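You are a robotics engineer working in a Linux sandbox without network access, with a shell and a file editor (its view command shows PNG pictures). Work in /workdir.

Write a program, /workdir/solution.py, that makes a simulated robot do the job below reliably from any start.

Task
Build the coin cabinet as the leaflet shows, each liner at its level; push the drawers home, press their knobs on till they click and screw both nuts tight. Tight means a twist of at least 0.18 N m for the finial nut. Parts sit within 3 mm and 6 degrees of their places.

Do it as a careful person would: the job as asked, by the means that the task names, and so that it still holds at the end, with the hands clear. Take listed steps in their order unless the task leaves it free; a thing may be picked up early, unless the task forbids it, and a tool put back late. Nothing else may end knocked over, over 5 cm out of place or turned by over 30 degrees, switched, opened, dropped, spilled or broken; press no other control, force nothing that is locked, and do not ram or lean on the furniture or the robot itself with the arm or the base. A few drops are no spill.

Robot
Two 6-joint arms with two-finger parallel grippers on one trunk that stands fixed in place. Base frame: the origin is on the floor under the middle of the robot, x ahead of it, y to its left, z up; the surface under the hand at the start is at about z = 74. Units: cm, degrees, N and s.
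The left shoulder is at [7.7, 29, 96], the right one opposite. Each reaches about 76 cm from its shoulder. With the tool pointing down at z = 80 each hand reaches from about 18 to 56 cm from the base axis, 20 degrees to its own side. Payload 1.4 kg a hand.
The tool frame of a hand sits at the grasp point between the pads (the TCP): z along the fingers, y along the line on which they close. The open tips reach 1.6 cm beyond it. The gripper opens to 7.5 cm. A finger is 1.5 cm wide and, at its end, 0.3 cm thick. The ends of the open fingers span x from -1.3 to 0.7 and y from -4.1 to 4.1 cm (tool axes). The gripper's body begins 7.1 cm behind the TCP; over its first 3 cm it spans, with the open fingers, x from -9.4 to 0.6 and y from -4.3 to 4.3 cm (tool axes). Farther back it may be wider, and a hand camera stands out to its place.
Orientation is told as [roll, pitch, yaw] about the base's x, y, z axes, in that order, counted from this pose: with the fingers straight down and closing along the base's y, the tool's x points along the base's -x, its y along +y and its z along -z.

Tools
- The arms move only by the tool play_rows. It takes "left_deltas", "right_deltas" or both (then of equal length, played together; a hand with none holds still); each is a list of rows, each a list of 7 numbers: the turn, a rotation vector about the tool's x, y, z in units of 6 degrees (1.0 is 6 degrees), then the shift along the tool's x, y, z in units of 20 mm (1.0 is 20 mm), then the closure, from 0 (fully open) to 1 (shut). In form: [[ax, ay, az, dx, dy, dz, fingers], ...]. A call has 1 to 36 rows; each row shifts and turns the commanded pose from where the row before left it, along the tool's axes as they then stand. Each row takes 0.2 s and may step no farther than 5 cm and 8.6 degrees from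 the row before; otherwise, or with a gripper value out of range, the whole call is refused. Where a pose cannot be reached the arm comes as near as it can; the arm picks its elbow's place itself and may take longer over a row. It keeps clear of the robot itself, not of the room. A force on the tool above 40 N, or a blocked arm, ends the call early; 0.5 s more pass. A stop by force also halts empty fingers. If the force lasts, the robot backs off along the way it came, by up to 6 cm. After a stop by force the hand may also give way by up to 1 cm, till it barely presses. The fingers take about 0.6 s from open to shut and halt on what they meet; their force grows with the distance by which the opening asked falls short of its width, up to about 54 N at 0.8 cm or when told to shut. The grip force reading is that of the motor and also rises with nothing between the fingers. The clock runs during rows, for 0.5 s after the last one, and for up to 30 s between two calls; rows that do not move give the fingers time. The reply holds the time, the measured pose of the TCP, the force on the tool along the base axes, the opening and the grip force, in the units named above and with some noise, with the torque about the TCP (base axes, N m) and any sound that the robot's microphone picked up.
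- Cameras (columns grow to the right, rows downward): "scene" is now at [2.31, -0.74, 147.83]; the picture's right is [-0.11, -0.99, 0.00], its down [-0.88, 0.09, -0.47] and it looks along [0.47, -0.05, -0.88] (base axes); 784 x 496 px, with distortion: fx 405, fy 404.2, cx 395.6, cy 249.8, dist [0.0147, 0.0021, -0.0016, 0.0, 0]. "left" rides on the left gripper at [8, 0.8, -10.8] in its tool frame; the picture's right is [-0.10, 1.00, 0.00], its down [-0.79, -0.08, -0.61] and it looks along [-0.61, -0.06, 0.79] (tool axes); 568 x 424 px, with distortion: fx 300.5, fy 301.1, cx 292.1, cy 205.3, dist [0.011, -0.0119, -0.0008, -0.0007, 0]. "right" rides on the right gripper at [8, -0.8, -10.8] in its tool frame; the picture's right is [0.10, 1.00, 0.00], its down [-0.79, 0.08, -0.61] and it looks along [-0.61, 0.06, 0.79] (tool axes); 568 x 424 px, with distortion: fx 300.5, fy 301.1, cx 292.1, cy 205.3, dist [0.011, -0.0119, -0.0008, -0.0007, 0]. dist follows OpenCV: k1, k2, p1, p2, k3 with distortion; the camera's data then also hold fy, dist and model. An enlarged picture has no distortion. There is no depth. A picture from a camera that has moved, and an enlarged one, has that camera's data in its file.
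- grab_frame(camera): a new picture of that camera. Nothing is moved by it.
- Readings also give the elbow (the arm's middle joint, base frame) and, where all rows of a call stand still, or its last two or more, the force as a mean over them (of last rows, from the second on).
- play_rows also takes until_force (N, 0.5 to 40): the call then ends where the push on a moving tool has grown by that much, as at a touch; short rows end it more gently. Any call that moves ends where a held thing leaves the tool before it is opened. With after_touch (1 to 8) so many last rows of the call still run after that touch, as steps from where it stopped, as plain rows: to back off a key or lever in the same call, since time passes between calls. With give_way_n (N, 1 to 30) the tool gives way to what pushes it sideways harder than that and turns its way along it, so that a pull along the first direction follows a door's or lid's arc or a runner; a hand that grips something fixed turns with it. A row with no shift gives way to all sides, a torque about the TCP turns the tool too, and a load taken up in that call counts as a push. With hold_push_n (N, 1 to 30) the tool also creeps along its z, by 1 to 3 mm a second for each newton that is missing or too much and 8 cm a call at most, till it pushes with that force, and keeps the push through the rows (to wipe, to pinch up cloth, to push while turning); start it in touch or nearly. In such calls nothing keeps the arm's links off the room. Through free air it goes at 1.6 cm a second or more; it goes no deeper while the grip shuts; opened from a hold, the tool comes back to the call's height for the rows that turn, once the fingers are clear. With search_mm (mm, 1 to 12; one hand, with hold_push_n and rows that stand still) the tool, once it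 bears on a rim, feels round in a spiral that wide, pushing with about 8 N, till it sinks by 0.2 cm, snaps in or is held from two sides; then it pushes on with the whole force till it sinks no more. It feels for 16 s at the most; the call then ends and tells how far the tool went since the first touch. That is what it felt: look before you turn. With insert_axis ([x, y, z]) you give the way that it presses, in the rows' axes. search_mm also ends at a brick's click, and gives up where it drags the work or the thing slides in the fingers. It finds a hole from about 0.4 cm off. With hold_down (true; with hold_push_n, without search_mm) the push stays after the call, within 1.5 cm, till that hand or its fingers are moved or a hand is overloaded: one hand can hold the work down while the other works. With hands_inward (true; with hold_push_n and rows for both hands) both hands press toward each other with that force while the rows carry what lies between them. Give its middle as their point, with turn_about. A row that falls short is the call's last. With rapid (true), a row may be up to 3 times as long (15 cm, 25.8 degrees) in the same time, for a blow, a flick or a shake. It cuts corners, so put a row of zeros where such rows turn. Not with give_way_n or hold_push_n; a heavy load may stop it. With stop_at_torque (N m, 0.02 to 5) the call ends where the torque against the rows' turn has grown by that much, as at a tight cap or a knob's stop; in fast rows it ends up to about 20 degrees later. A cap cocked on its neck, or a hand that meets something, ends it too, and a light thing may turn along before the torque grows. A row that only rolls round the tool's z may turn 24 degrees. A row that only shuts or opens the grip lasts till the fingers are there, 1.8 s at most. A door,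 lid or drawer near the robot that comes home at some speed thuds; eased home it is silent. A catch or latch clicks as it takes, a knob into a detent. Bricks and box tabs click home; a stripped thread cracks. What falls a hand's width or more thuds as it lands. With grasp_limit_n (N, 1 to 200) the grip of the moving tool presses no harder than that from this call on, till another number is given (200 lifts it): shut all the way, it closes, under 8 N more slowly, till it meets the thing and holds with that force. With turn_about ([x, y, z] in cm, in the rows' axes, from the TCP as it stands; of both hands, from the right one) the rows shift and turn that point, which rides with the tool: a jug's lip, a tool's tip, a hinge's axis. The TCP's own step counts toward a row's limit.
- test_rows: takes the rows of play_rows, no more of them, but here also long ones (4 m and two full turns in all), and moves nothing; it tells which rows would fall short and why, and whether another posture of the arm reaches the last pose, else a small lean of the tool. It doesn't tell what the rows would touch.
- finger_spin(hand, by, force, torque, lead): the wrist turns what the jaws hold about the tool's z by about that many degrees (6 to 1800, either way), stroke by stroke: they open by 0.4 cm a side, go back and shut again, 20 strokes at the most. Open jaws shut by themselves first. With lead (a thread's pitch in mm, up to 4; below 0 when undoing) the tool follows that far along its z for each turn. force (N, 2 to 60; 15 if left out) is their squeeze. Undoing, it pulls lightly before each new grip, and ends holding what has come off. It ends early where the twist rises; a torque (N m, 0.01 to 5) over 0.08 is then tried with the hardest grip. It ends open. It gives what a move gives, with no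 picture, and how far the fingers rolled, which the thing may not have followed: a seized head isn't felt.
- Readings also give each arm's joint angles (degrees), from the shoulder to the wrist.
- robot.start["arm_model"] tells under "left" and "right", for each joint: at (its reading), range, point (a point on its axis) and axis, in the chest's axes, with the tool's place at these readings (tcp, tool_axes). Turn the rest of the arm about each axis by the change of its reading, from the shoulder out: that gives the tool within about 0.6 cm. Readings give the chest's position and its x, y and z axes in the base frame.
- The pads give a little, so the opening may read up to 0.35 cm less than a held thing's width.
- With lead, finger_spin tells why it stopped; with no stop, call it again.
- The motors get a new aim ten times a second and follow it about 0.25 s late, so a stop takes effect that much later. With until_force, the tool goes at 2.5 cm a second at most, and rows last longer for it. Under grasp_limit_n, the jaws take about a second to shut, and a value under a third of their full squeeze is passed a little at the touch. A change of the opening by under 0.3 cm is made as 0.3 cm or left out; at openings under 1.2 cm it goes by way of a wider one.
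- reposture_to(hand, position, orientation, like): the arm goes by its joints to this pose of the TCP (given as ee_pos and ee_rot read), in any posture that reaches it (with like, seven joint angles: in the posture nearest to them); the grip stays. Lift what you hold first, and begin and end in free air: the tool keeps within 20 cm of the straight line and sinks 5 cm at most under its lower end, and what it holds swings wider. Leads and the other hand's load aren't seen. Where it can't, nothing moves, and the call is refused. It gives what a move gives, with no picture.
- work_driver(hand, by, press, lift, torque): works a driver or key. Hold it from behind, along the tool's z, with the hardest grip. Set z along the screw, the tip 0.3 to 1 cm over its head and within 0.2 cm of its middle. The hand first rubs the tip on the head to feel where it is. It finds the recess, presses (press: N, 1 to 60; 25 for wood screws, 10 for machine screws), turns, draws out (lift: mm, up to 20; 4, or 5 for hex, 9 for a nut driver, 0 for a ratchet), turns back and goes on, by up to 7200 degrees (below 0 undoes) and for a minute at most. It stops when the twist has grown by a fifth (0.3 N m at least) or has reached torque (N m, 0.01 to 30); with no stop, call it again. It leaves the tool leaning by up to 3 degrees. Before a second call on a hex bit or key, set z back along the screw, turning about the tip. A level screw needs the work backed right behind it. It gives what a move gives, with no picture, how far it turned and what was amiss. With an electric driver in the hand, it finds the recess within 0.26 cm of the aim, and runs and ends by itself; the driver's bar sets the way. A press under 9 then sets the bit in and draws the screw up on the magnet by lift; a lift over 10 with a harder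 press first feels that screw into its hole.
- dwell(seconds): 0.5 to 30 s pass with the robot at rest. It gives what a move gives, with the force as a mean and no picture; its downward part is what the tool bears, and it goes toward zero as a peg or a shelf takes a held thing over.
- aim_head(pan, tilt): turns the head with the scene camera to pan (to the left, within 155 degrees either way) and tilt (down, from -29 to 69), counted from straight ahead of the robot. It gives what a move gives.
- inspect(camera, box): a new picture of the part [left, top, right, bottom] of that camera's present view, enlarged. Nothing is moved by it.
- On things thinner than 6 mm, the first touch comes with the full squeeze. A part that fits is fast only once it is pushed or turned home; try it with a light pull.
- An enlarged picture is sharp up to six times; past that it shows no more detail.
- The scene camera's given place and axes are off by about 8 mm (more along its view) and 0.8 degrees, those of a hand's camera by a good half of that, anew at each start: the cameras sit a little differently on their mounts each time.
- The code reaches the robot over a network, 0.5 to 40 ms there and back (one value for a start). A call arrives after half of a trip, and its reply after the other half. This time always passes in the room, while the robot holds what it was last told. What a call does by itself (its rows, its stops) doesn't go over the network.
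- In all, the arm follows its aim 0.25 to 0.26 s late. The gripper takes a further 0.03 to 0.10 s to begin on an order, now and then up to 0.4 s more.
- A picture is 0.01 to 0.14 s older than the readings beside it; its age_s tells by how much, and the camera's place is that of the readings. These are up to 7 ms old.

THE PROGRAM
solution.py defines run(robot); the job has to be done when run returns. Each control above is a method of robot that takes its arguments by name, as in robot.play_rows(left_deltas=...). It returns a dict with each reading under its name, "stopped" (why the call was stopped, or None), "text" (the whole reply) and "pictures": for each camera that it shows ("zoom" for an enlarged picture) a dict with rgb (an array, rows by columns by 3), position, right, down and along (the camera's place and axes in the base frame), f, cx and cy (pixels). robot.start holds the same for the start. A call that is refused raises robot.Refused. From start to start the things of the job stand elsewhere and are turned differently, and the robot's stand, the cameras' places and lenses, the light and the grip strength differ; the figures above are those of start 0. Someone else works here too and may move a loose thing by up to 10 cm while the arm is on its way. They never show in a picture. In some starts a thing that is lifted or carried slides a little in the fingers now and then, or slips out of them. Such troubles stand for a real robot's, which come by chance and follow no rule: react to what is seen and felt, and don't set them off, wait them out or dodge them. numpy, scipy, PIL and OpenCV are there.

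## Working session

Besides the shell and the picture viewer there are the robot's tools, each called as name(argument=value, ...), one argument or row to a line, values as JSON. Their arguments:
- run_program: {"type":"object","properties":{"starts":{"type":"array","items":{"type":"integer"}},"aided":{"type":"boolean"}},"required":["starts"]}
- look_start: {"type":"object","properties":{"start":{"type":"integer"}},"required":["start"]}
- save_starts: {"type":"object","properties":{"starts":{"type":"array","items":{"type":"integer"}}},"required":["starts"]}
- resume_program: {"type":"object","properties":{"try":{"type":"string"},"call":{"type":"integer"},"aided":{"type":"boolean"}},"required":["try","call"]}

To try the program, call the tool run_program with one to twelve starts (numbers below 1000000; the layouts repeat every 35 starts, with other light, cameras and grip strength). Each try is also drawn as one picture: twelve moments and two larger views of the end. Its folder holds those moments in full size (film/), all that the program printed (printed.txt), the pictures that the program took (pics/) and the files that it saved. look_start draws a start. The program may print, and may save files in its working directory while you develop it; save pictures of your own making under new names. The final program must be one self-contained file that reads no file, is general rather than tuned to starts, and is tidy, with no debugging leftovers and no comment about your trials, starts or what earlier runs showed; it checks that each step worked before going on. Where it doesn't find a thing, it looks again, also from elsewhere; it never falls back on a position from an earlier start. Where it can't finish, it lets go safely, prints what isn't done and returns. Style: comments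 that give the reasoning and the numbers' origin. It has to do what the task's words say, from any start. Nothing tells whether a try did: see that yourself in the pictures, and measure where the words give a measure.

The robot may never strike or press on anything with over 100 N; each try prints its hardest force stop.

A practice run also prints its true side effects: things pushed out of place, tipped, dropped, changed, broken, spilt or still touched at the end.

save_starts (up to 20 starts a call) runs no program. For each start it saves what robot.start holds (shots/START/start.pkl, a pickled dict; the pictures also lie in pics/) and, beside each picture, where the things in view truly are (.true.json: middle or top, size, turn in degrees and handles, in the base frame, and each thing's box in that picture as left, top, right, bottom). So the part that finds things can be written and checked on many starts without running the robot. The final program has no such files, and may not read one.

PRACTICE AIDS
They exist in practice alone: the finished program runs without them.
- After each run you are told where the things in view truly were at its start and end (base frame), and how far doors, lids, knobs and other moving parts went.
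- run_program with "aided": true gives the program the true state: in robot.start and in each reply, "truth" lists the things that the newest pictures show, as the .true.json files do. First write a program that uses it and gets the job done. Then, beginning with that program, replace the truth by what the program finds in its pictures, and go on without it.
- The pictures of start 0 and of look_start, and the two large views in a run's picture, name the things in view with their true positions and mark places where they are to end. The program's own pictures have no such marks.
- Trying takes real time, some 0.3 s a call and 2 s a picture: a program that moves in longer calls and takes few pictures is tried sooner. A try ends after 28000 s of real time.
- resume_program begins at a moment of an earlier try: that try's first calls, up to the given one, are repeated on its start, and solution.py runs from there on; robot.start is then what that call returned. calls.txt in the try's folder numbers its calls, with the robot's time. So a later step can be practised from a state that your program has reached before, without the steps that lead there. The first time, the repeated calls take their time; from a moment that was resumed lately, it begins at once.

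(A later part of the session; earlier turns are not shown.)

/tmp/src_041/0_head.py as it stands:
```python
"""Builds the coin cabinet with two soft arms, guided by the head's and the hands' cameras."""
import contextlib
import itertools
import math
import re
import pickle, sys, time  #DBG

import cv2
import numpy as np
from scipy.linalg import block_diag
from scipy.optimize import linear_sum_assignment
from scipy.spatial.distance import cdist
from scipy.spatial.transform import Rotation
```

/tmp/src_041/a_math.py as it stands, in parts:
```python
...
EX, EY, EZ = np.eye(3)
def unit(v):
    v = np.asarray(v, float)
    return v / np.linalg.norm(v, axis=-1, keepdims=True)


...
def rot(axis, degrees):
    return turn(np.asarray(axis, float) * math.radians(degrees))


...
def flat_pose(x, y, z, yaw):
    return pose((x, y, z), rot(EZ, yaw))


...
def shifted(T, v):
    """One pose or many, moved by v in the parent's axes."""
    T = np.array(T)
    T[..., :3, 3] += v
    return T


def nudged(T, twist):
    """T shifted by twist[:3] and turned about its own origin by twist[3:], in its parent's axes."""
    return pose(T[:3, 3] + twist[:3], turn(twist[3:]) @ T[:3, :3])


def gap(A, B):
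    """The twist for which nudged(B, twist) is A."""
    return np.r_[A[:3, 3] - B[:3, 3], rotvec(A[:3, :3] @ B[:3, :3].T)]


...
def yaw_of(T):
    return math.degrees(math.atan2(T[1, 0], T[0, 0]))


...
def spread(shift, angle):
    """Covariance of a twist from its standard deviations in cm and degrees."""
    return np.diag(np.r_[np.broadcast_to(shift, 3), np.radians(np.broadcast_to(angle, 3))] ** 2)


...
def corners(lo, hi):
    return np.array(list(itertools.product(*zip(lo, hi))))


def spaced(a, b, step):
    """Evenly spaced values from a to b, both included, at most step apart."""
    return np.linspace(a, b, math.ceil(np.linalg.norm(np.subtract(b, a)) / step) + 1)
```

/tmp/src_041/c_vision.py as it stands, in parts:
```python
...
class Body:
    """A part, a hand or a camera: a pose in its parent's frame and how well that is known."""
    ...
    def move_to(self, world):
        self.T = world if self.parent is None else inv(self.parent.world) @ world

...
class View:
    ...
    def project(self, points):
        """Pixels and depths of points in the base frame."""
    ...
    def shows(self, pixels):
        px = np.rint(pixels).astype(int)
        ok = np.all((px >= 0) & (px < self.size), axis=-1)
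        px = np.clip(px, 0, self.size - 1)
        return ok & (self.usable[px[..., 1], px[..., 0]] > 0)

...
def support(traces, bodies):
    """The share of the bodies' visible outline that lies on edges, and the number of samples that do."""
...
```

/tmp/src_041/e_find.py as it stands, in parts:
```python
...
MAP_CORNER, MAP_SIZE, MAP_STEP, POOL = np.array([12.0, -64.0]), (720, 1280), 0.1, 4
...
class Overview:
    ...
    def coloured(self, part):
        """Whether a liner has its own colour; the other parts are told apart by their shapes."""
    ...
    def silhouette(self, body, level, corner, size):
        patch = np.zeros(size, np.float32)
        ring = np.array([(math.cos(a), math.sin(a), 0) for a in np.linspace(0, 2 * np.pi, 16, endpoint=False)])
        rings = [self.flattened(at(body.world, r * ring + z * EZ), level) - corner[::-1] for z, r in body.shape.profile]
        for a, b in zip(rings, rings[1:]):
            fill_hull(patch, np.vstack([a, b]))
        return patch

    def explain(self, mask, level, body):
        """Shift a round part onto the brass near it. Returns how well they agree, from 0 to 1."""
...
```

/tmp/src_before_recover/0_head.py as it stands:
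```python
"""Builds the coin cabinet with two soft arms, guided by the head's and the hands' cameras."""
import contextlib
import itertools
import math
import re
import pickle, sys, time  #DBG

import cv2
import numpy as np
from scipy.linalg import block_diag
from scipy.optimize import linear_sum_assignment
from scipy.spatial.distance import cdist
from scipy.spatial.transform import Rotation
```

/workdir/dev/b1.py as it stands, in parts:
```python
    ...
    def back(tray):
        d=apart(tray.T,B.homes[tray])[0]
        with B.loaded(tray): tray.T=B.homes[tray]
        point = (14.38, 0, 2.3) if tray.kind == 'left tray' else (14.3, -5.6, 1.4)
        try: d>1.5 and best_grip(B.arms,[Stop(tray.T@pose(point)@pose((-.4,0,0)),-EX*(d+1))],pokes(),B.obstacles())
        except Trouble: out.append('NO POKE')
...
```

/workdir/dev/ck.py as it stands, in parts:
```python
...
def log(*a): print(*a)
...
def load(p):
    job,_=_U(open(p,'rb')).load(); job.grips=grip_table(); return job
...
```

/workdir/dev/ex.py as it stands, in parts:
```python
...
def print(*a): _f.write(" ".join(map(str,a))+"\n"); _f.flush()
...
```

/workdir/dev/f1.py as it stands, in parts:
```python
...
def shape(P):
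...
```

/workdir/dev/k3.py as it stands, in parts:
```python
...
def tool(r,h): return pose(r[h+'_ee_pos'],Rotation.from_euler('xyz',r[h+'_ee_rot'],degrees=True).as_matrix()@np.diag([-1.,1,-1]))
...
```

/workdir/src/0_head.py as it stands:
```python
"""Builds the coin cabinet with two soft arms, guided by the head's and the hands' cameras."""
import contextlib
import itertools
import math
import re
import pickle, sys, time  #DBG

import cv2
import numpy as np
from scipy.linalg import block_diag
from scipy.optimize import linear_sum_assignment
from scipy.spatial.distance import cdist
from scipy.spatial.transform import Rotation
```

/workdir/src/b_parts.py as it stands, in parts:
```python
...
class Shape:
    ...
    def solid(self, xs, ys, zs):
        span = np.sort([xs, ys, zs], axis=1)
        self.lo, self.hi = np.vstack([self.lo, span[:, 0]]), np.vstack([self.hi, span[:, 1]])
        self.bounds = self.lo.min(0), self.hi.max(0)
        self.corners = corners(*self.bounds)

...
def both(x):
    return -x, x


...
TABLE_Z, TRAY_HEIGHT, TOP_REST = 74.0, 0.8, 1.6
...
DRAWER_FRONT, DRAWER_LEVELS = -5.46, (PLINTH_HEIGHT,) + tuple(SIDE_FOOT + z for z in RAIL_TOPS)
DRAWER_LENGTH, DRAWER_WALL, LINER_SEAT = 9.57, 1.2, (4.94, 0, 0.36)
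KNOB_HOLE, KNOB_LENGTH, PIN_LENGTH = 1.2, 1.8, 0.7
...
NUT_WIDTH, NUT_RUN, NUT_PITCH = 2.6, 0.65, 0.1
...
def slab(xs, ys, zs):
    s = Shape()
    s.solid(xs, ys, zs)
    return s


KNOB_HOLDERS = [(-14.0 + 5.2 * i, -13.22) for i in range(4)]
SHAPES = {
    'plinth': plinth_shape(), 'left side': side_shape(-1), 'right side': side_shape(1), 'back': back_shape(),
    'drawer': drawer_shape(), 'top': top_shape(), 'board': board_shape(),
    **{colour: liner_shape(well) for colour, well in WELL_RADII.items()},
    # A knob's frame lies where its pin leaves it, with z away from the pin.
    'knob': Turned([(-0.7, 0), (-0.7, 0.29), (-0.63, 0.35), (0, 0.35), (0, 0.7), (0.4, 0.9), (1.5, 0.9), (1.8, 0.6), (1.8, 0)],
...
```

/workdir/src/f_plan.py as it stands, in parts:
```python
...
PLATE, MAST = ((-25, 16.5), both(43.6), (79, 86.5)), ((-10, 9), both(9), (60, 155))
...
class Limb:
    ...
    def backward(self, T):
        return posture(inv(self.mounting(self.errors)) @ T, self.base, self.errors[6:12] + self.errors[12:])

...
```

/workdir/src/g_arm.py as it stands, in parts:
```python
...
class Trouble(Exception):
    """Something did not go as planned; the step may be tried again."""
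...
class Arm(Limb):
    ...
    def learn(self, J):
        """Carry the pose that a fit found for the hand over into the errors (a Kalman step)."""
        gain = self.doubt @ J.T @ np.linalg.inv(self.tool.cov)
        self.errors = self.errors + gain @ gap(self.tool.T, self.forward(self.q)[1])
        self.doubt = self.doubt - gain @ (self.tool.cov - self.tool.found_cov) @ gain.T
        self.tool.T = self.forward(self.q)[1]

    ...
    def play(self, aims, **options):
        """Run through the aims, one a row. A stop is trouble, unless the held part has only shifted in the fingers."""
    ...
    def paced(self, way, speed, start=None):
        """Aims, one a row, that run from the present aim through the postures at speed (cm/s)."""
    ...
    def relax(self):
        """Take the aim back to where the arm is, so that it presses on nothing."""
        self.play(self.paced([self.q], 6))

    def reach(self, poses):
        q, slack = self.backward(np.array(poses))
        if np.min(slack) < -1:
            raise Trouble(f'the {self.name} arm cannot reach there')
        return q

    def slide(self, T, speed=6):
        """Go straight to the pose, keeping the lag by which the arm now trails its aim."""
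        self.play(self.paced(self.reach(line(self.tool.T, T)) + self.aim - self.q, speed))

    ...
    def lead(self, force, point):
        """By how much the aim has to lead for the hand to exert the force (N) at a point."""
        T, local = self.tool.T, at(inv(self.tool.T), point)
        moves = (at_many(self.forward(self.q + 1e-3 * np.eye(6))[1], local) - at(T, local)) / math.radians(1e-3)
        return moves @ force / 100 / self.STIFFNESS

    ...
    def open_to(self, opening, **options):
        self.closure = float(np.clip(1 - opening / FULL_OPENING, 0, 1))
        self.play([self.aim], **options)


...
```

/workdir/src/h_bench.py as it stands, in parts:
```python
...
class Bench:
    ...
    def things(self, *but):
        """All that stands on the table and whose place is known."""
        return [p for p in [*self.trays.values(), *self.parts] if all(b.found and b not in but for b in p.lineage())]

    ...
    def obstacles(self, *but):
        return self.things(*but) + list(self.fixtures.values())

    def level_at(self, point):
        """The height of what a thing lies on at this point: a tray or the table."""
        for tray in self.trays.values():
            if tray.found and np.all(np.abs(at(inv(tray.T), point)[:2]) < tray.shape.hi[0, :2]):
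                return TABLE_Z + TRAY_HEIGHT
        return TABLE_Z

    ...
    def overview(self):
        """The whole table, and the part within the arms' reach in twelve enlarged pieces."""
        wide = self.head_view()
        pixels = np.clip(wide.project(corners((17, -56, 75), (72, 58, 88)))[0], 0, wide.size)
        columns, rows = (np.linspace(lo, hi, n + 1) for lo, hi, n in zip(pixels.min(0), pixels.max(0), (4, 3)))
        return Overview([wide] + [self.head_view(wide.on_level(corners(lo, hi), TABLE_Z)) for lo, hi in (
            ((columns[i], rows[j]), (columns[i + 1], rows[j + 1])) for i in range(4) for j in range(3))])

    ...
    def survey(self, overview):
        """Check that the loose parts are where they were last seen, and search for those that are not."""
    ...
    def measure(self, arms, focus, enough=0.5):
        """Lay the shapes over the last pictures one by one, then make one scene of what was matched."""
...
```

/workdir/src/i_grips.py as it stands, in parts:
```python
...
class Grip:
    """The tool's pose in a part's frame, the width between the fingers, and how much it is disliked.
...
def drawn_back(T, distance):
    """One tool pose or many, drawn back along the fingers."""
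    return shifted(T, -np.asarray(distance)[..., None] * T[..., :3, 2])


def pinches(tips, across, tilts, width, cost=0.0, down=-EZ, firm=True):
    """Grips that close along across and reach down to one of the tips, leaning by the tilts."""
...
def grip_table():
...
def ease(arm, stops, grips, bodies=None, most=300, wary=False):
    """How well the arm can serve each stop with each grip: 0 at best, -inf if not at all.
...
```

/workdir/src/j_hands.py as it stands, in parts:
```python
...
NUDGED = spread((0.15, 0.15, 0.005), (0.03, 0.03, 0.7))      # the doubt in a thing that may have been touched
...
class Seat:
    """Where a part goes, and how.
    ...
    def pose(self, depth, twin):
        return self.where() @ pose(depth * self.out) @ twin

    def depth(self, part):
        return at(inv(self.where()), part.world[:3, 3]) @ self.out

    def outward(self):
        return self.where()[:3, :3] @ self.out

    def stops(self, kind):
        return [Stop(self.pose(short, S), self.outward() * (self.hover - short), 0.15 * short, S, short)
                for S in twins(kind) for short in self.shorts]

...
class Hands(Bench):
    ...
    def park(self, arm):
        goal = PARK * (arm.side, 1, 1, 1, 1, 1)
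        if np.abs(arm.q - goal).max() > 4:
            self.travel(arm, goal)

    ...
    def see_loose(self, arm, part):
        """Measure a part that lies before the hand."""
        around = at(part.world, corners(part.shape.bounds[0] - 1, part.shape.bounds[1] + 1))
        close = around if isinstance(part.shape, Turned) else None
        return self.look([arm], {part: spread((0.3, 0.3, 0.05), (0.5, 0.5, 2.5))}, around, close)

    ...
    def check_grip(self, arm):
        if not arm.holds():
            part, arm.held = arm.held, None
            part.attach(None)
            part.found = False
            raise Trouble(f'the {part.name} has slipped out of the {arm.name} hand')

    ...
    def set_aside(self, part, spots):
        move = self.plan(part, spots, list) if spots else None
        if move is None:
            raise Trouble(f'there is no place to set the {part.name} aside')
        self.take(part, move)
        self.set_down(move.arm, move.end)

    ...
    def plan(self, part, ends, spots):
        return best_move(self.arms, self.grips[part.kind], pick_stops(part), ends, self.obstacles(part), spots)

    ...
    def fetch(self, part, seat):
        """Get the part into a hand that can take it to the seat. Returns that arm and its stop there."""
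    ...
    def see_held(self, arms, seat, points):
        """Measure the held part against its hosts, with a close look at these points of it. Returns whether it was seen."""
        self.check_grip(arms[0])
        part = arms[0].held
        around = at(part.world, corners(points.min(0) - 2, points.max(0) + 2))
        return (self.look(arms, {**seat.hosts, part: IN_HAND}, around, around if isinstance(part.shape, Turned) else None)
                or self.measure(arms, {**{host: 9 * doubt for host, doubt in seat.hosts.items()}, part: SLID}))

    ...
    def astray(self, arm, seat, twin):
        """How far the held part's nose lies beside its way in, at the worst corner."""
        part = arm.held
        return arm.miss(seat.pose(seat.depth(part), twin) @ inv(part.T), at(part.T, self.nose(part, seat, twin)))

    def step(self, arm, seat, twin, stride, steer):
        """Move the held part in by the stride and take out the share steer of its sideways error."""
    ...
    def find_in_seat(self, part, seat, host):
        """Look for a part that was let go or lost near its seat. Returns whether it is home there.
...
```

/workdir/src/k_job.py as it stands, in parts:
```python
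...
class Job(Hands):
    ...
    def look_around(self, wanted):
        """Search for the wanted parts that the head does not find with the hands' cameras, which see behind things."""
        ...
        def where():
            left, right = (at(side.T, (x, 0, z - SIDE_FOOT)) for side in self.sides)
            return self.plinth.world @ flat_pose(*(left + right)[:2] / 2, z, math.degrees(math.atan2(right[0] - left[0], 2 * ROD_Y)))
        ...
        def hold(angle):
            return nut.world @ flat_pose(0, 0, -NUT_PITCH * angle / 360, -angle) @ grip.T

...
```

```bash
cd /workdir; W=210 A=1 dev/l 042_start10 1298 1315; grep -h "TAKE nut" runs/04[12]_*/dbg.txt | cut -c1-150; grep -n "left the tool" runs/0*/dbg.txt | grep REPLY | cut -c1-140
```

```text
1298    step 0.18 -> -0.04 astray 0.13 [-0.11 -0.05 0. -0.46 -0.03 -0.14] lag [ 0.2 -0.3 0.4 0.5 -0.2 0. ] F [-0.3 -0.4 1.6]
1299    step 0.18 -> -0.09 astray 0.07 [-0.06 -0.04 0. -0.39 0.07 -0.12] lag [ 0.1 -0.1 0.5 0.1 -0.1 -0.1] F [-0.9 -0.5 1.3]
1300    step 0.18 -> -0.09 astray 0.22 [-0.21 -0.02 0. -0.36 0.57 -0.1 ] lag [0.1 0. 0.4 0.1 0.4 0. ] F [-0.4 1.2 3.7]
1301  look #133 c1433 True [0.8, 0.88] right [ 0. -0.01 -0.08 0.23 -0.02 -0.21] 
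1302       nut 1 [-0.02 0.07 -0.11 -0.32 0.32 -0.01] 0.98/40 0.62/70 0.00/0 | 86 90 89 94 95
1303  placed nut 1 True off 0.37 [-0.25 -0.18 -0.19 0.04 0.66 -0.01]
1304 TAKE nut 1 left score -0.4 tcp [-0.18 0. 2.1 ] z [ 0.5 0. -0.87] x [-0.87 0. -0.5 ] to [42.06 15.23 89.23] -12
1305 travel right 1 legs to [ 24.99 -32.5 111.69] [-10. -30. 95. 80. 0. 0.] lag [-1.11 1.26 -1.44 1.16 1.09 -1.22]
1306 travel left 2 legs to [35.02 -7.1 79.88] [-58. 49. 77. 47. 29. -68.] lag [-0.47 -0.13 0.5 0.16 0.07 -0.89]
1307  look #134 c1439 True [0.91] left [-0.06 -0.02 -0.06 -0.12 0.27 0.04] 
1308       nut 1 [-0.13 0.09 -0.11 -0.04 0.17 1.64] 0.95/61 0.95/189 0.00/0 | 84 68 98 96 89 100
1309  at grip, miss [ 0.02 -0.18 0.01 -0.07 0.03 -0.19] opening 4.40
1310  closed 2.48
1311 PUT nut 1 left [41.97 15.33 89.23] 0
1312       REPLY play_rows stopped in row 5 (left hand): the held thing left the tool; the commanded pose is now the measured one {'stopped in row 5 (left hand)': 'the held thing left the tool; the commanded po
1313 TROUBLE nut 2 the left arm stopped in row 5 (left hand): the held thing left the tool; the commanded pose is now the measured one 
1314 travel left 2 legs to [ 25.44 34.28 113.4 ] [ 10. -30. 95. 80. 0. 0.] lag [-0.01 -0.41 0.48 0.13 -0.23 0.32]
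1315    spot plinth [40.84 8.89 73.99] -12 0.92 2006 False
TAKE nut 2 right score -0.4 tcp [-0.18  0.    2.1 ] z [ 0.5   0.   -0.87] x [-0.87  0.   -0.5 ] to [39.34  2.46 89.2 ] 48
TAKE nut 1 right score -5.9 tcp [0.54 0.   2.29] z [-0.8  0.  -0.6] x [ 0.6  0.  -0.8] to [36.02 -6.68 74.8 ] 150
TAKE nut 1 left score -0.4 tcp [-0.18  0.    2.1 ] z [ 0.5   0.   -0.87] x [-0.87  0.   -0.5 ] to [42.06 15.23 89.23] -12
TAKE nut 1 right score -0.5 tcp [-0.18  0.    2.1 ] z [ 0.5   0.   -0.87] x [-0.87  0.   -0.5 ] to [38.74 -3.57 89.19] 44
TAKE nut 2 right score -0.4 tcp [-0.62  0.    1.99] z [ 0.71  0.   -0.71] x [-0.71  0.   -0.71] to [42.32  9.01 89.21] 44
TAKE nut 1 right score -0.4 tcp [-0.18  0.    2.1 ] z [ 0.5   0.   -0.87] x [-0.87  0.   -0.5 ] to [40.81 -2.73 89.2 ] 32
TAKE nut 2 right score -0.4 tcp [-0.62  0.    1.99] z [ 0.71  0.   -0.71] x [-0.71  0.   -0.71] to [43.72 10.28 89.2 ] 60
runs/019_start0/dbg.txt:246:      REPLY play_rows stopped in row 6 (left hand): the held thing left the tool; the commanded pose is now the 
runs/020_start0/dbg.txt:9:      REPLY play_rows stopped in row 6 (left hand): the held thing left the tool; the commanded pose is now the me
runs/022_start1/dbg.txt:28:      REPLY play_rows stopped in row 4 (left hand): the held thing left the tool; the commanded pose is now the m
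runs/033_start0/dbg.txt:30:      REPLY play_rows stopped in row 15 (left hand): the held thing left the tool; the commanded pose is now the 
runs/042_start10/dbg.txt:1312:      REPLY play_rows stopped in row 5 (left hand): the held thing left the tool; the commanded pose is now th
```

```bash
cd /workdir; cp -r src /tmp/src_042b; dev/pa <<'E'
@@ e_
<<<<
    def brass(self, level, known):
        """How much each cell looks like brass: as red as the table, far less blue, and not dark."""
====
    def brass(self, level, known):
        """How much each cell looks like brass: as red as the table, far less blue, not dark, and none of the known bodies."""
>>>>
@@ h_
<<<<
def lying(x, y, z, yaw):
    """The pose of a knob that lies on the level z, its pin pointing along yaw."""
    return flat_pose(x, y, z + 0.9, yaw) @ pose((0.55, 0, 0), rot(EY, -90))
====
def lying(kind, x, y, z, yaw):
    """The pose of a round part that lies on its side on the level z, its lower end pointing along yaw."""
    heights, radii = SHAPES[kind].profile.T
    return flat_pose(x, y, z + radii.max(), yaw) @ pose(((heights[0] + heights[-1]) / 2, 0, 0), rot(EY, -90))
>>>>
<<<<
        self.holders, self.homes, self.between, self.views = [], {}, None, []
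====
        self.holders, self.homes, self.between, self.views, self.false_leads = [], {}, None, [], []
>>>>
<<<<
    def spot(self, part, starts, overview, doubt=(0.4, 4), enough=SEEN):
        """Fit the part from each of the poses and keep the best fit, if it is good enough."""
====
    def spot(self, part, starts, overview, doubt=(0.4, 4), enough=SEEN):
        """Fit the part from each of the poses and keep the best fit, if it is good enough.

        With no overview, the last look's pictures serve.
        """
>>>>
<<<<
            views = sorted(overview.views[1:] or overview.views, key=lambda v: -v.shows(v.project(outline)[0]).sum())
            views = overview.views[:1] if part in self.trays.values() else views[:2]
====
            views = self.views
            if overview:
                views = sorted(overview.views[1:] or overview.views, key=lambda v: -v.shows(v.project(outline)[0]).sum())
                views = overview.views[:1] if part in self.trays.values() else views[:2]
>>>>
<<<<
not crowded and overview.coloured(part):
====
not crowded and (not overview or overview.coloured(part)):
>>>>
<<<<
    def search_brass(self, overview):…
    def calibrate(
====
    def attitudes(self, kind, x, y):
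        """The poses in which a nut or a knob may have come to rest with its middle over this point."""
        level = self.level_at((x, y, 0))
        holders = [self.trays['right tray'].T @ pose((*place, TRAY_HEIGHT + 0.68)) for place in KNOB_HOLDERS]
        holders = [T for T in holders if math.hypot(T[0, 3] - x, T[1, 3] - y) < 1.6]
        if kind == 'knob' and holders:
            return holders
        standing = pose((x, y, level)) if kind == 'nut' else pose((x, y, level + KNOB_LENGTH), rot(EX, 180))
        return [standing] + [lying(kind, x, y, level, yaw) for yaw in range(0, 360, 15)]

    def search_brass(self, overview):
        """Explain the patches of brass by the nuts and knobs that are still missing, the likeliest first."""
        level, missing = TABLE_Z + 1.6, [p for p in self.nuts + self.knobs if not p.found]
        # The floor shows beyond the table's front edge, and may have any colour.
        floor = Body('floor', slab((-50, TABLE_FRONT), both(90), (-0.1, 0)), self.between)
        known = [p for p in self.things() if p not in self.trays.values()] + [floor] * (overview.eye[2] > TABLE_Z + 40)
        mask, leads = overview.brass(level, known), []
        while missing and len(leads) < 24:
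            _, most, _, (j, i) = cv2.minMaxLoc(cv2.GaussianBlur(mask, (0, 0), 7))
            if most < 0.45:
                break
            ray = np.r_[MAP_CORNER + np.array([i, j]) * MAP_STEP, level] - overview.eye
            point = overview.eye + ray * (self.level_at(overview.eye + ray) + 1.0 - overview.eye[2]) / ray[2]
            probes = [Body(kind, SHAPES[kind], T) for kind in sorted({p.kind for p in missing}) for T in self.attitudes(kind, *point[:2])]
            for probe in probes:
                # Knobs mostly lie or stand in a holder, and nuts mostly stand.
                odd = probe.T[2, 2] < (0.5 if probe.name == 'nut' else -0.5)
                probe.merit = overview.explain(mask, level, probe) - 0.06 * odd
                probe.merit -= 0.15 * any(np.linalg.norm(point - lead) < 1.5 for lead in self.false_leads)
            leads.append(sorted(probes, key=lambda p: -p.merit))
            log('  brass', point[:2], [(p.name, '%.2f' % p.merit, p.T[:3, 2].round(1)) for p in leads[-1][:3]])  #DBG
            mask[cv2.dilate(overview.silhouette(leads[-1][0], level, np.zeros(2), MAP_SIZE), np.ones((5, 5))) > 0] = 0
            cv2.circle(mask, (j, i), 8, 0, -1)
        for probes in sorted(leads, key=lambda probes: -probes[0].merit):
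            probes = [p for p in probes if any(p.name == part.kind and not part.found for part in missing)]
            if probes and probes[0].merit > 0.58:
                best = probes[0]
                part = next(p for p in missing if p.kind == best.name and not p.found)
                self.spot(part, [p.T for p in probes[:5] if p.name == best.name and p.merit > best.merit - 0.04], overview, (0.05, 4), 0.4)

    def calibrate(
>>>>
<<<<
SEEN = 0.7  
====
TABLE_FRONT = -21.0     # the table's front edge, from the trays' middles
SEEN = 0.7  
>>>>
<<<<
    def look(self, arms, focus, head=None, close=None):
====
    def look(self, arms, focus, head=None, close=None, enough=0.5):
>>>>
<<<<
        return self.measure(arms, focus)
====
        return self.measure(arms, focus, enough)
>>>>
<<<<
        good = all(share > enough and count >= 12 for share, count in (support(traces, group) for group in groups))
====
        shares, counts = np.array([support(traces, group) for group in groups]).T
        good = shares[0] > 0.5 and np.all(shares[1:] > enough) and np.all(counts >= 12)
>>>>
<<<<
        if good:
            for arm, J in zip(arms, slopes):
                arm.learn(J)
        else:
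====
        if good:
            for arm, J in zip(arms, slopes):
                arm.learn(J)
            # What only helped keeps its height and tilt, which would otherwise wander from look to look.
            for body, T in zip(free, start):
                if body in things and body not in focus:
                    body.T = nudged(T, gap(body.T, T) * (1, 1, 0, 0, 0, 1))
        else:
>>>>
@@ j_
<<<<
        """Measure a part that lies before the hand."""
…
    def close_on(
====
        """Measure a part that lies before the hand."""
        around = at(part.world, corners(part.shape.bounds[0] - 1, part.shape.bounds[1] + 1))
        focus = {part: spread((0.3, 0.3, 0.05), (0.5, 0.5, 2.5))}
        if not (isinstance(part.shape, Turned) and part.parent is None):
            seen = self.look([arm], focus, around, around if isinstance(part.shape, Turned) else None)
            part.doubted = not seen
        # Half of a small round outline finds some edge in any attitude, so more is asked of it.
        elif not (seen := self.look([arm], focus, around, around, 0.66)):
            point = part.middle
            self.measure([arm], {})
            if not self.spot(part, self.attitudes(part.kind, *point[:2]), None, (0.4, 8), 0.62):
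                self.false_leads.append(point)
        if not seen:
            raise Trouble(f'the {part.name} is not where or as it was')

    def close_on(
>>>>
<<<<
            if not self.see_loose(arm, part):
                part.doubted = True
                raise Trouble(f'the {part.name} is not where it was')
====
            self.see_loose(arm, part)
>>>>
<<<<
lying(*point[:2], level, yaw) if
====
lying('knob', *point[:2], level, yaw) if
>>>>
<<<<
[:, 0].min() > -20.5:
====
[:, 0].min() > TABLE_FRONT + 0.5:
>>>>
<<<<
    def watch(self, arm, point, subjects=(), postures=(), distances=(7, 11, 16)):
====
    def watch(self, arm, point, subjects=(), postures=(), distances=(7, 11, 16), outward=EZ):
>>>>
<<<<
        The subjects should show round the point, and the other arm needs room at each of its postures.
====
        The subjects should show round the point, from its outward side, and the other arm needs room at each of its postures.
>>>>
<<<<
        order = [k for k in np.argsort(-score) if slack[k] > 8
====
        score -= 0.8 * np.clip(0.3 - unit(eyes - point) @ outward, 0, 1)
        order = [k for k in np.argsort(-score) if slack[k] > 8
>>>>
<<<<
            if self.watch(arm.other, mouth, [part, *seat.hosts], list(arm.reach(way + [drawn_back(way[-1], arm.grip.back)]))):
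====
            postures = list(arm.reach(way + [drawn_back(way[-1], arm.grip.back)]))
            if self.watch(arm.other, mouth, [part, *seat.hosts], postures, outward=seat.outward()):
>>>>
<<<<
            arm.heard = ''
            # After a stop by force
====
            # After a stop by force
>>>>
<<<<
            self.check_grip(arm)
            arm.relax()
            arm.slide(shifted(arm.tool.T, seat.outward() * (seat.hover
====
            self.check_grip(arm)
            if self.clicked():
                break
            arm.relax()
            arm.slide(shifted(arm.tool.T, seat.outward() * (seat.hover
>>>>
<<<<
        seen = self.look(arms, {**seat.hosts, part: spread(0.15, 1)}, around, around if isinstance(part.shape, Turned) else None)
====
        seen = (self.look(arms, {**seat.hosts, part: spread(0.15, 1)}, around, around if isinstance(part.shape, Turned) else None)
                or self.measure(arms, {**{host: 9 * doubt for host, doubt in seat.hosts.items()}, part: spread(0.3, 2)}))
>>>>
<<<<
        arms = [arm] * self.watch(arm, part.middle, [part])
====
        arms = [arm] * self.watch(arm, part.middle, [part], outward=seat.outward())
>>>>
<<<<
        arm.heard = ''
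        arm.open_to(0, grasp_limit_n=20)
====
        arm.open_to(0, grasp_limit_n=20)
>>>>
<<<<
    def travel(self, arm, goal, must=True):
====
    def clicked(self):
        """Whether a knob has been heard to snap in during the present step."""
        return any('snap' in arm.heard for arm in self.arms)

    def travel(self, arm, goal, must=True):
>>>>
@@ h_
<<<<
    clicked = False
====
>>>>
@@ i_
<<<<
        # One that lies in a tight place may be taken barely below its middle, or by its two ends.
====
        # One that lies in a tight place may be taken barely below its middle or by its two ends,
        # and one that stands on its head from the side of its pin.
>>>>
<<<<
        + pinches([(x, 0, 0.55) for x in (-0.62, -0.15)], EZ, (0,), 2.5, 2, -EX, False),
====
        + pinches([(x, 0, 0.55) for x in (-0.62, -0.15)], EZ, (0,), 2.5, 2, -EX, False)
        + pinches([(-0.3, 0, 0.9)], EY, (45, 55), 1.8, 1.5, -EX, False),
>>>>
<<<<
    liner = pinches([(0, 0, 0.85)], EX, leans[1:-1], 0.42)
====
    liner = pinches([(0, 0, 0.85)], EX, leans[1:-1], 0.42) + pinches([(0, 0, 0.85)], EY, leans[1:-1], 2.7, 1, firm=False)
>>>>
@@ k_
<<<<
SITE_X = 40.0       # here both hands reach over the cabinet, and also in front of its lowest drawer
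====
>>>>
<<<<
SLIDING = spread((0.3, 0.08, 0.04), (0.3, 0.5, 0.7))        # the doubt in a drawer on its rails
====
SLIDING = spread((0.3, 0.08, 0.02), (0.2, 0.2, 0.7))        # the doubt in a drawer on its rails
>>>>
<<<<
    def site(self):…
    def clear(
====
    def site(self, x=40.0, yaw=0.0):
        """A place for the cabinet midway between the trays and clear of the leaflet.

        Facing the robot at x = 40, both hands reach over its rods and square on to its back.
        """
        T = self.between
        x = min(x, self.fixtures['leaflet'].T[0, 3] - (10.5 if yaw else 12.5))
        return flat_pose(*at(T, (x - T[0, 3], 0, 0))[:2], TABLE_Z, yaw_of(T) + yaw)

    def clear(
>>>>
<<<<
    def turned_site(self):…
        # The lowest drawer will need
====
    def turn_cabinet(self):
        """The hand rolls by 118 degrees at most. For its camera to pass over the cabinet when it brings a
        knob, the front has to be farther out and turned away from the right shoulder."""
        site = self.site(45.0, -12.0)
        # The lowest drawer will need
>>>>
<<<<
            if distance < 2.5 and angle < 6:
====
            if distance < 1.5 and angle < 5:
>>>>
<<<<
    def fit_liner(self, liner, drawer):…
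    def fit_drawer(
====
    def fit_liner(self, i):
        """The drawers are alike, so the liner goes into any that it can be brought to."""
        def seat(drawer):
            return Seat(lambda: drawer.world @ pose(LINER_SEAT), {drawer: NUDGED}, (DRAWER_WALL - LINER_SEAT[2],))

        liner, drawers = self.liners[self.order[i]], self.drawers
        if liner.found and liner.parent is None and liner.way_out is None:
            k = next((k for k in range(i, 4) if drawers[k].found
                      and self.plan(liner, seat(drawers[k]).stops(liner.kind), lambda: self.spots(liner))), i)
            drawers[i], drawers[k] = drawers[k], drawers[i]
        self.need(drawers[i])
        # Right before the robot's plate there is no room for the hand.
        point = at(drawers[i].world, LINER_SEAT)
        if point[0] < 30 and not any(np.isfinite(ease(arm, seat(drawers[i]).stops(liner.kind), self.grips[liner.kind],
                                                      self.obstacles(liner)).max()) for arm in self.arms):
            self.set_aside(drawers[i], [s for s in self.spots(drawers[i], [self.keep_free()]) if 30 < at(s.T, LINER_SEAT)[0] < 44])
        self.fit_part(liner, seat(drawers[i]), drawers[i])

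    def fit_drawer(
>>>>
<<<<
                    spots = self.spots(part, [Body('site', slab((-18, 8), both(9.5), (0, 15)), self.site())])
                    self.set_aside(part, spots)
====
                    self.set_aside(part, self.spots(part, [self.keep_free()]))
>>>>
<<<<
    def clear(self, zone, but=()):
====
    def keep_free(self):
        """The room that the cabinet and the way of its drawers take up at either of its sites."""
        return Body('site', slab((-18, 14), both(11), (0, 15)), self.site())

    def clear(self, zone):
>>>>
<<<<
 and part is not self.plinth and part not in but:
====
 and part is not self.plinth:
>>>>
<<<<
    def fit_part(self, part, seat, host, finish=None):…
        arm, stop = self.fetch(part, seat)
====
    def need(self, part):
        """Search for the part if it has been lost."""
        if not part.found:
            for arm in self.arms:
                self.park(arm)
            self.survey(self.overview())
            self.look_around([part])
        if not part.found:
            raise Trouble(f'the {part.name} is not found')

    def fit_part(self, part, seat, host, finish=None):
        # After a mishap the part may well be in its seat.
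        if (part.parent is host or not part.found) and self.find_in_seat(part, seat, host):
            return
        self.need(part)
        arm, stop = self.fetch(part, seat)
>>>>
<<<<
        knob = next((k for k in self.knobs if k.parent is drawer), None)
…
    def choose(
====
        knob = next((k for k in self.knobs if k.parent is drawer), None)
        for beyond in (0.1, 0.3, 0.6, None):
            log('push home', seat.depth(drawer))  #DBG
            loose = click and not self.clicked()
            # 0.3 cm are allowed; the cameras are good to 0.1 cm.
            if seat.depth(drawer) < (0.2 if knob else 0.14) and not loose:
                return
            if beyond is None:
                raise Trouble(f'{knob.name} does not click' if loose else f'{drawer.name} does not go home')
            point = (-KNOB_LENGTH * bool(knob), 0, KNOB_HOLE)
            self.push(drawer, point, seat, beyond, SLIDING, (lambda arm: self.press(arm, knob, seat)) if loose else None)

    def choose(
>>>>
<<<<
    def push_home(self, drawer, level):
        """Push on the drawer's front, or on its knob, until it is flush with the sides."""
====
    def push_home(self, drawer, level, click=False):
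        """Push on the drawer's front, or on its knob, until it is flush with the sides and, if need be, a click is heard."""
>>>>
<<<<
    def fit_knob(self, i):…
    def fit_top(
====
    def fit_knob(self, i):
        def finish(arms, seat, stop):
            arm, before = arms[0], drawer.T[0, 3]
            if not self.clicked():
                # The drawer and the grip give, so a pin beside the hole feels much like one in it.
                self.see_held(arms, seat, knob.shape.corners)
                log('  pin: depth %.2f astray %.2f' % (seat.depth(knob), self.astray(arm, seat, stop.twin)))  #DBG
                if seat.depth(knob) > 0.7 * PIN_LENGTH:
                    return False
                self.press(arm, knob, seat)
            if not self.clicked():
                # A pin that is fast in the hole all the same draws the drawer out; the fingertips will press it on.
                arm.slide(shifted(arm.tool.T, 1.6 * seat.outward()), 3)
                self.look(arms, {self.plinth: 4 * NUDGED, drawer: 9 * SLIDING}, at(drawer.world, drawer.shape.corners))
                log('  pulled', drawer.T[0, 3] - before)  #DBG
                if drawer.T[0, 3] > before - 0.6:
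                    return False
            knob.move_to(seat.pose(0, stop.twin))
            return True

        drawer = self.drawers[i]
        seat = Seat(lambda: drawer.world @ pose((0, 0, KNOB_HOLE), rot(EY, -90)),
                    {self.plinth: NUDGED, drawer: SLIDING}, (PIN_LENGTH,), air=0.6)
        knob = self.choose(self.knobs, i, seat)
        if not self.clicked():
            self.fit_part(knob, seat, drawer, finish)
        knob.found, knob.parent = True, drawer
        knob.move_to(seat.where())
        self.push_home(drawer, DRAWER_LEVELS[i], click=True)

    def press(self, arm, knob, seat):
        """Press on the knob harder and harder, until it snaps in or the cabinet slides away, as it does at about 15 N."""
        point, start, inward = knob.middle, arm.tool.T[:3, 3], -seat.outward()
        for force in range(4, 21, 2):
            if self.clicked() or (arm.tool.T[:3, 3] - start) @ inward > 0.8:
                break
            # The cabinet would tip at about 0.6 N m; pressing down as well, 12 cm from its rear edge, keeps it standing.
            push = force * inward - max(0, force * (point[2] - TABLE_Z) - 60) / 12 * EZ
            # A pin that has caught on the rim comes free when it is rubbed round.
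            rub = [2.5 * rot(inward, angle) @ EZ for angle in range(0, 360, 60)] * (force >= 8)
            arm.play(arm.paced([arm.q + arm.lead(push + side, point) for side in [*rub, 0]], 3))
            log('  press', force, (arm.tool.T[:3, 3] - start) @ seat.where()[:3, :3], arm.force, arm.heard)  #DBG
        arm.relax()
        # A pin that has found its hole has 0.4 cm to go at most.
        self.plinth.T = shifted(self.plinth.T, max(0, (arm.tool.T[:3, 3] - start) @ inward - 0.4) * inward * (1, 1, 0))

    def fit_top(
>>>>
<<<<
            good[1:] &= np.abs(np.diff(q, axis=0)).max(1) < 20
            strokes += [(6 * good[k:].argmin() - 6, arm, Grip(poses[k], NUT_WIDTH, 0, 3.3)) for k in range(60)]
====
            good[1:] &= np.abs(np.diff(q, axis=0)).max(1) < 20
            # The hand comes and goes at a stroke's beginning.
            starts = np.flatnonzero(arm.backward(drawn_back(nut.world @ poses[:60], 3.3))[1] > 2)
            strokes += [(6 * good[k:].argmin() - 6, arm, Grip(poses[k], NUT_WIDTH, 0, 3.3)) for k in starts]
>>>>
<<<<
        return max(strokes, key=lambda stroke: stroke[0])
====
        return max(strokes, key=lambda stroke: stroke[0], default=(0, None, None))
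>>>>
<<<<
            if bears and felt:
                break
            bears = felt
            arm.play(arm.reach([hold(angle) for angle in spaced(turned, 0, 8)]))
====
            arm.play(arm.reach([hold(angle) for angle in spaced(turned, 0, 8)]))
            if bears and felt:
                break
            bears = felt
>>>>
<<<<
        for i, (drawer, level) in enumerate(zip(self.drawers, DRAWER_LEVELS)):
…
        steps += [(f'knob
====
        for i, level in enumerate(DRAWER_LEVELS):
            steps += [(f'liner {i + 1}', lambda i=i: self.fit_liner(i)),
                      (f'drawer {i + 1}', lambda i=i, z=level: self.fit_drawer(self.drawers[i], z)),
                      (f'push {i + 1}', lambda i=i, z=level: self.push_home(self.drawers[i], z))]
        steps += [(f'knob
>>>>
<<<<
self.drawers, distances=(11, 16))
====
self.drawers, distances=(11, 16), outward=-self.plinth.T[:3, 0])
>>>>
<<<<
        """Try a step up to five times. Returns whether it was done."""
        for arm in self.arms:
            arm.taboos = []
        for failures in range(5):
====
        """Try a step up to eight times. Returns whether it was done."""
        for arm in self.arms:
            arm.taboos, arm.heard = [], ''
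        for failures in range(8):
>>>>
@@ dev/prelude.py
<<<<
    job.fixtures['plate'].shape = slab(*PLATE)
====
    job.fixtures['plate'].shape = slab(*PLATE); job.false_leads = getattr(job, 'false_leads', [])
>>>>
@@ dev/ck.py
<<<<
job.grips=grip_table(); return job
====
job.grips=grip_table(); job.false_leads=getattr(job,'false_leads',[]); return job
>>>>
<<<<
.load(); return job,arms,views,focus
====
.load(); job.false_leads=getattr(job,'false_leads',[]); return job,arms,views,focus
>>>>
E
grep -n "SITE_X\|\.clicked\b" src/*.py | cut -c1-120; cat dev/lib.py | head -20
```

```text
src/j_hands.py:455:            if self.clicked():
src/k_job.py:167:            loose = click and not self.clicked()
src/k_job.py:191:            if not self.clicked():
src/k_job.py:198:            if not self.clicked():
src/k_job.py:212:        if not self.clicked():
src/k_job.py:222:            if self.clicked() or (arm.tool.T[:3, 3] - start) @ inward > 0.8:
import glob,os
for f in sorted(glob.glob('/workdir/src/*.py')):
    if f.split('/')[-1]<os.environ.get('UPTO','y'): exec(compile(open(f).read(),f,'exec'))
np.set_printoptions(precision=2,suppress=True,linewidth=170)
VERB=0
def log(*a):
    if VERB: print(*a)
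def snap(*a,**k): pass
def draw(view,bodies,blockers=None,sc=1):
    im=view.rgb[...,::-1].copy(); im[view.usable==0]=im[view.usable==0]//2+np.uint8([60,0,0])
    im=cv2.resize(im,None,fx=sc,fy=sc,interpolation=cv2.INTER_CUBIC)
    for b in bodies:
        t=Trace(view,b,blockers if blockers is not None else bodies,4)
        if not t.count: continue
        way,w=t.match(1.0)
        for p,a,c in zip(t.pixels,way,w):
            cv2.circle(im,tuple(int(v) for v in np.rint(((p+0.5)*sc-0.5)*16)),16,(0,255,0) if abs(a)<1.2 and c>0.15 else (255,0,255),-1,cv2.LINE_AA,4)
    return im
def tile(ims,cols,name):
    h=max(i.shape[0] for i in ims); w=max(i.shape[1] for i in ims)
```

```bash
cd /workdir; dev/pa <<'E'
@@ h_
<<<<
        # The floor shows beyond the table's front edge, and may have any colour.
…
        while missing and
====
        # The floor beyond the table's front edge, the wall and the leaflet may show any colour.
        beyond = Body('beyond', slab((-50, TABLE_FRONT), both(90), (-0.1, 0)), self.between)
        beyond.shape.solid(both(50), (-90, -63), (-0.1, 0))
        beyond.shape.solid((21, 60), both(35), (-0.1, 0))
        mask, leads = overview.brass(level, [p for p in self.things() if p not in self.trays.values()] + [beyond]), []
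        while missing and
>>>>
@@ dev/rs.py
<<<<
'missing',[p.name for p in J.parts if not p.found],
====
'missing',[p.name for p in J.parts if not p.found],[(p.name[0],*p.T[:2,3].round().astype(int).tolist(),round(p.T[2,2])) for p in J.nuts+J.knobs if p.found],
>>>>
E
export OMP_NUM_THREADS=1 OPENBLAS_NUM_THREADS=1
(python3 dev/rs.py 042_start1 042_start3 042_start5 042_start7 042_start9 > v/o1.txt 2>&1 &  python3 dev/rs.py 042_start2 042_start4 042_start6 042_start8 042_start10 > v/o2.txt 2>&1; wait); cat v/o1.txt v/o2.txt | sed 's/.*missing/missing/' ; ls shots; python3 - <<'E'
import json,glob
for s in [1,3,5,7,9,2,4,6,8,10]:
    f=glob.glob(f'/workdir/shots/{s}/pics/*scene.true.json')
    d=json.load(open(f[0]))
    T=d['things'] if isinstance(d,dict) and 'things' in d else d
    if s==1: print(str(T)[:600])
    break
E
```

```text
missing [] [('n', 58, -41, 1), ('n', 60, -34, 1), ('k', 53, -47, 0), ('k', 35, -42, 1), ('k', 51, -42, 1), ('k', 41, -42, 1)] 17s
missing [] [('n', 51, -42, 1), ('n', 50, -34, 1), ('k', 38, -44, 0), ('k', 28, -43, 1), ('k', 24, -41, 0), ('k', 34, -41, 0)] 14s
missing [] [('n', 70, -45, 1), ('n', 55, -40, 1), ('k', 48, -51, 0), ('k', 54, -44, 0), ('k', 50, -45, 0), ('k', 48, -48, 0)] 18s
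missing [] [('n', 51, -37, 1), ('n', 53, -29, 1), ('k', 48, -46, 0), ('k', 31, -44, 0), ('k', 28, -38, 1), ('k', 35, -38, 0)] 15s
missing [] [('n', 68, -36, 1), ('n', 46, -29, 1), ('k', 61, -39, 0), ('k', 25, -38, 1), ('k', 34, -37, 0), ('k', 51, -38, 0)] 16s
missing [] [('n', 43, -26, 1), ('n', 43, -18, 1), ('k', 36, -34, 0), ('k', 35, -26, 0), ('k', 31, -27, 1), ('k', 20, -27, 1)] 18s
missing [] [('n', 51, -26, 1), ('n', 53, -19, 1), ('k', 29, -27, 1), ('k', 39, -27, 1), ('k', 45, -27, 1), ('k', 34, -27, 1)] 18s
missing [] [('n', 52, -30, 1), ('n', 49, -24, 1), ('k', 42, -36, 0), ('k', 53, -39, 0), ('k', 35, -31, 1), ('k', 33, -31, 0)] 18s
missing [] [('n', 52, -36, 1), ('n', 54, -31, 1), ('k', 50, -49, 0), ('k', 45, -37, 1), ('k', 29, -37, 1), ('k', 32, -36, 0)] 18s
missing [] [('n', 76, -30, 1), ('n', 56, -24, 1), ('k', 30, -32, 1), ('k', 36, -29, 0), ('k', 45, -32, 0), ('k', 30, -12, 0)] 14s
0
1
10
11
12
13
14
15
16
17
18
19
2
20
21
22
23
24
25
26
27
28
29
3
30
31
32
33
34
4
5
6
7
8
9
[{'name': 'cabinet plinth', 'centre': [58.1, -1.8, 82.0], 'size': [17.0, 13.2, 15.9], 'yaw': -89.0, 'tilt': 0, 'foot_top_z': [74.0, 89.9], 'box': [367, 173, 444, 246]}, {'name': 'cabinet side', 'centre': [58.2, 36.0, 80.8], 'size': [1.9, 11.0, 12.0], 'yaw': 180.0, 'tilt': 0, 'foot_top_z': [74.8, 86.8], 'box': [207, 190, 263, 220]}, {'name': 'cabinet side', 'centre': [58.2, 18.0, 80.8], 'size': [1.9, 11.0, 12.0], 'yaw': -180.0, 'tilt': 180, 'foot_top_z': [74.8, 86.8], 'box': [313, 180, 340, 203]}, {'name': 'cabinet back', 'centre': [63.7, 27.0, 80.5], 'size': [11.5, 0.5, 11.5], 'yaw': -90.0, 't
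```

```bash
cd /workdir; python3 - <<'E'
import json,glob
for s in range(35):
    T={}
    for f in glob.glob(f'/workdir/shots/{s}/pics/*.true.json'):
        d=json.load(open(f))
        for t in d:
            if 'knob' in t['name'] or 'nut' in t['name']: T[(t['name'][:1] if 0 else ('n' if 'nut' in t['name'] else 'k'),round(t['centre'][0]),round(t['centre'][1]))]=round(t['tilt'])
    print(s,' '.join(f'{k[0]}({k[1]},{k[2]}){v}' for k,v in sorted(T.items())))
E
python3 dev/rs.py -v 042_start10 | grep "brass\|spot k\|spot n" | cut -c1-170
```

```text
  brass [ 75.6  -29.74] [('nut', '0.95', array([0., 0., 1.])), ('nut', '0.88', array([ 1. , -0.3,  0. ])), ('nut', '0.88', array([-1. ,  0.3,  0. ]))]
  brass [ 56.25 -24.43] [('nut', '0.86', array([0., 0., 1.])), ('nut', '0.80', array([-0.3, -1. ,  0. ])), ('nut', '0.80', array([ 0.9, -0.5,  0. ]))]
  brass [ 43.79 -31.71] [('knob', '0.81', array([-1.,  0.,  0.])), ('knob', '0.77', array([-1. ,  0.3,  0. ])), ('knob', '0.75', array([-1. , -0.3,  0. ]))]
  brass [ 36.91 -29.82] [('knob', '0.83', array([ 0.7, -0.7,  0. ])), ('knob', '0.81', array([ 0.5, -0.9,  0. ])), ('knob', '0.81', array([ 0.9, -0.5,  0. ]))]
  brass [ 30.32 -32.21] [('knob', '0.86', array([ 0., -0.,  1.])), ('nut', '0.47', array([0.7, 0.7, 0. ])), ('nut', '0.46', array([-0.7, -0.7,  0. ]))]
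  brass [ 30.42 -12.76] [('knob', '0.78', array([ 0.7, -0.7,  0. ])), ('knob', '0.77', array([ 0.5, -0.9,  0. ])), ('knob', '0.76', array([ 0., -0., -1.]))]
   spot nut 1 [ 75.78 -29.82  73.97] 3 1.0 54 False
   spot nut 2 [ 56.27 -24.42  74.75] 2 1.0 94 False
   spot knob 1 [ 30.12 -31.91  75.52] -3 0.86 72 False
   spot knob 2 [ 36.41 -29.28  75.7 ] -44 0.97 94 False
   spot knob 2 [ 36.57 -29.11  75.71] 105 0.6 59 False
   spot knob 2 [ 36.31 -29.39  75.7 ] -41 0.81 79 False
   spot knob 2 [ 37.04 -29.9   76.61] 0 0.85 85 False
   spot knob 2 [ 37.64 -30.47  75.72] 150 0.78 73 False
   spot knob 3 [ 44.54 -31.73  75.66] 178 0.94 45 False
   spot knob 4 [ 29.93 -12.12  75.68] -51 0.94 93 False
   spot knob 4 [ 29.93 -12.1   75.7 ] -44 0.93 92 False
   spot knob 4 [ 30.53 -12.8   76.63] 0 0.58 59 False
   spot knob 4 [ 31.09 -13.38  75.73] -45 0.7 73 False
   spot knob 4 [ 29.75 -12.24  75.72] 145 0.75 70 FalseTraceback (most recent call last):
  File "<stdin>", line 7, in <module>
TypeError: string indices must be integers, not 'str'
```

```bash
cd /workdir; python3 - <<'E'
import json,glob
for s in range(35):
    T={}
    for f in glob.glob(f'/workdir/shots/{s}/pics/*.true.json'):
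        d=json.load(open(f))
        if isinstance(d,dict): d=next((v for v in d.values() if isinstance(v,list) and v and isinstance(v[0],dict)),[])
        for t in d:
            if 'knob' in t['name'] or 'nut' in t['name']: T[(('n' if 'nut' in t['name'] else 'k'),round(t['centre'][0]),round(t['centre'][1]))]=round(t['tilt'])
    print(s,' '.join(f'{k[0]}({k[1]},{k[2]}){v}' for k,v in sorted(T.items())))
E
ls runs/042_start10/pics | head -12
```

```text
0 k(31,-45)90 k(35,-43)0
1 k(34,-43)0 k(40,-43)0
2 k(20,-28)0 k(34,-26)96
3 k(30,-43)0 k(36,-40)90
4 k(30,-28)0 k(35,-28)0
5 k(50,-44)90 k(54,-44)90
6 k(32,-32)90 k(35,-32)0
7 k(30,-38)0 k(37,-38)90
8 k(30,-38)0 k(33,-36)90
9 k(24,-38)0 k(33,-36)97
10 k(30,-33)0 k(36,-30)90
11 k(24,-33)0 k(50,-27)90
12 k(40,-43)0 k(46,-40)90
13 k(29,-33)0 k(34,-33)0
14 k(24,-38)0 k(32,-37)90
15 k(30,-48)0 k(35,-48)0 k(40,-48)0
16 k(38,-27)90 k(41,-24)90
17 k(24,-43)0 k(30,-43)0
18 k(31,-30)90 k(44,-25)90
19 k(24,-28)0 k(30,-28)0
20 k(27,-36)90 k(50,-28)90
21 k(34,-48)0 k(50,-45)90
22 k(24,-52)90 k(24,-43)0
23 k(34,-33)0 k(40,-33)0
24 k(30,-28)0 k(45,-24)90
25 k(36,-33)90 k(40,-33)0
26 k(28,-44)90 k(35,-48)0
27 k(24,-33)0 k(30,-33)0
28 k(30,-43)0 k(44,-40)90
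29 k(34,-33)0 k(40,-33)0
30 k(37,-27)90 k(43,-26)90
31 k(30,-33)0 k(35,-33)0
32 k(24,-38)0 k(32,-35)90
33 k(39,-45)90 k(47,-45)90
34 k(34,-33)0 k(40,-33)0
000_left.json
000_left.png
000_right.json
000_right.png
000_scene.json
000_scene.png
004_scene.json
004_scene.png
006_scene.json
006_scene.png
007_scene.json
007_scene.png
```

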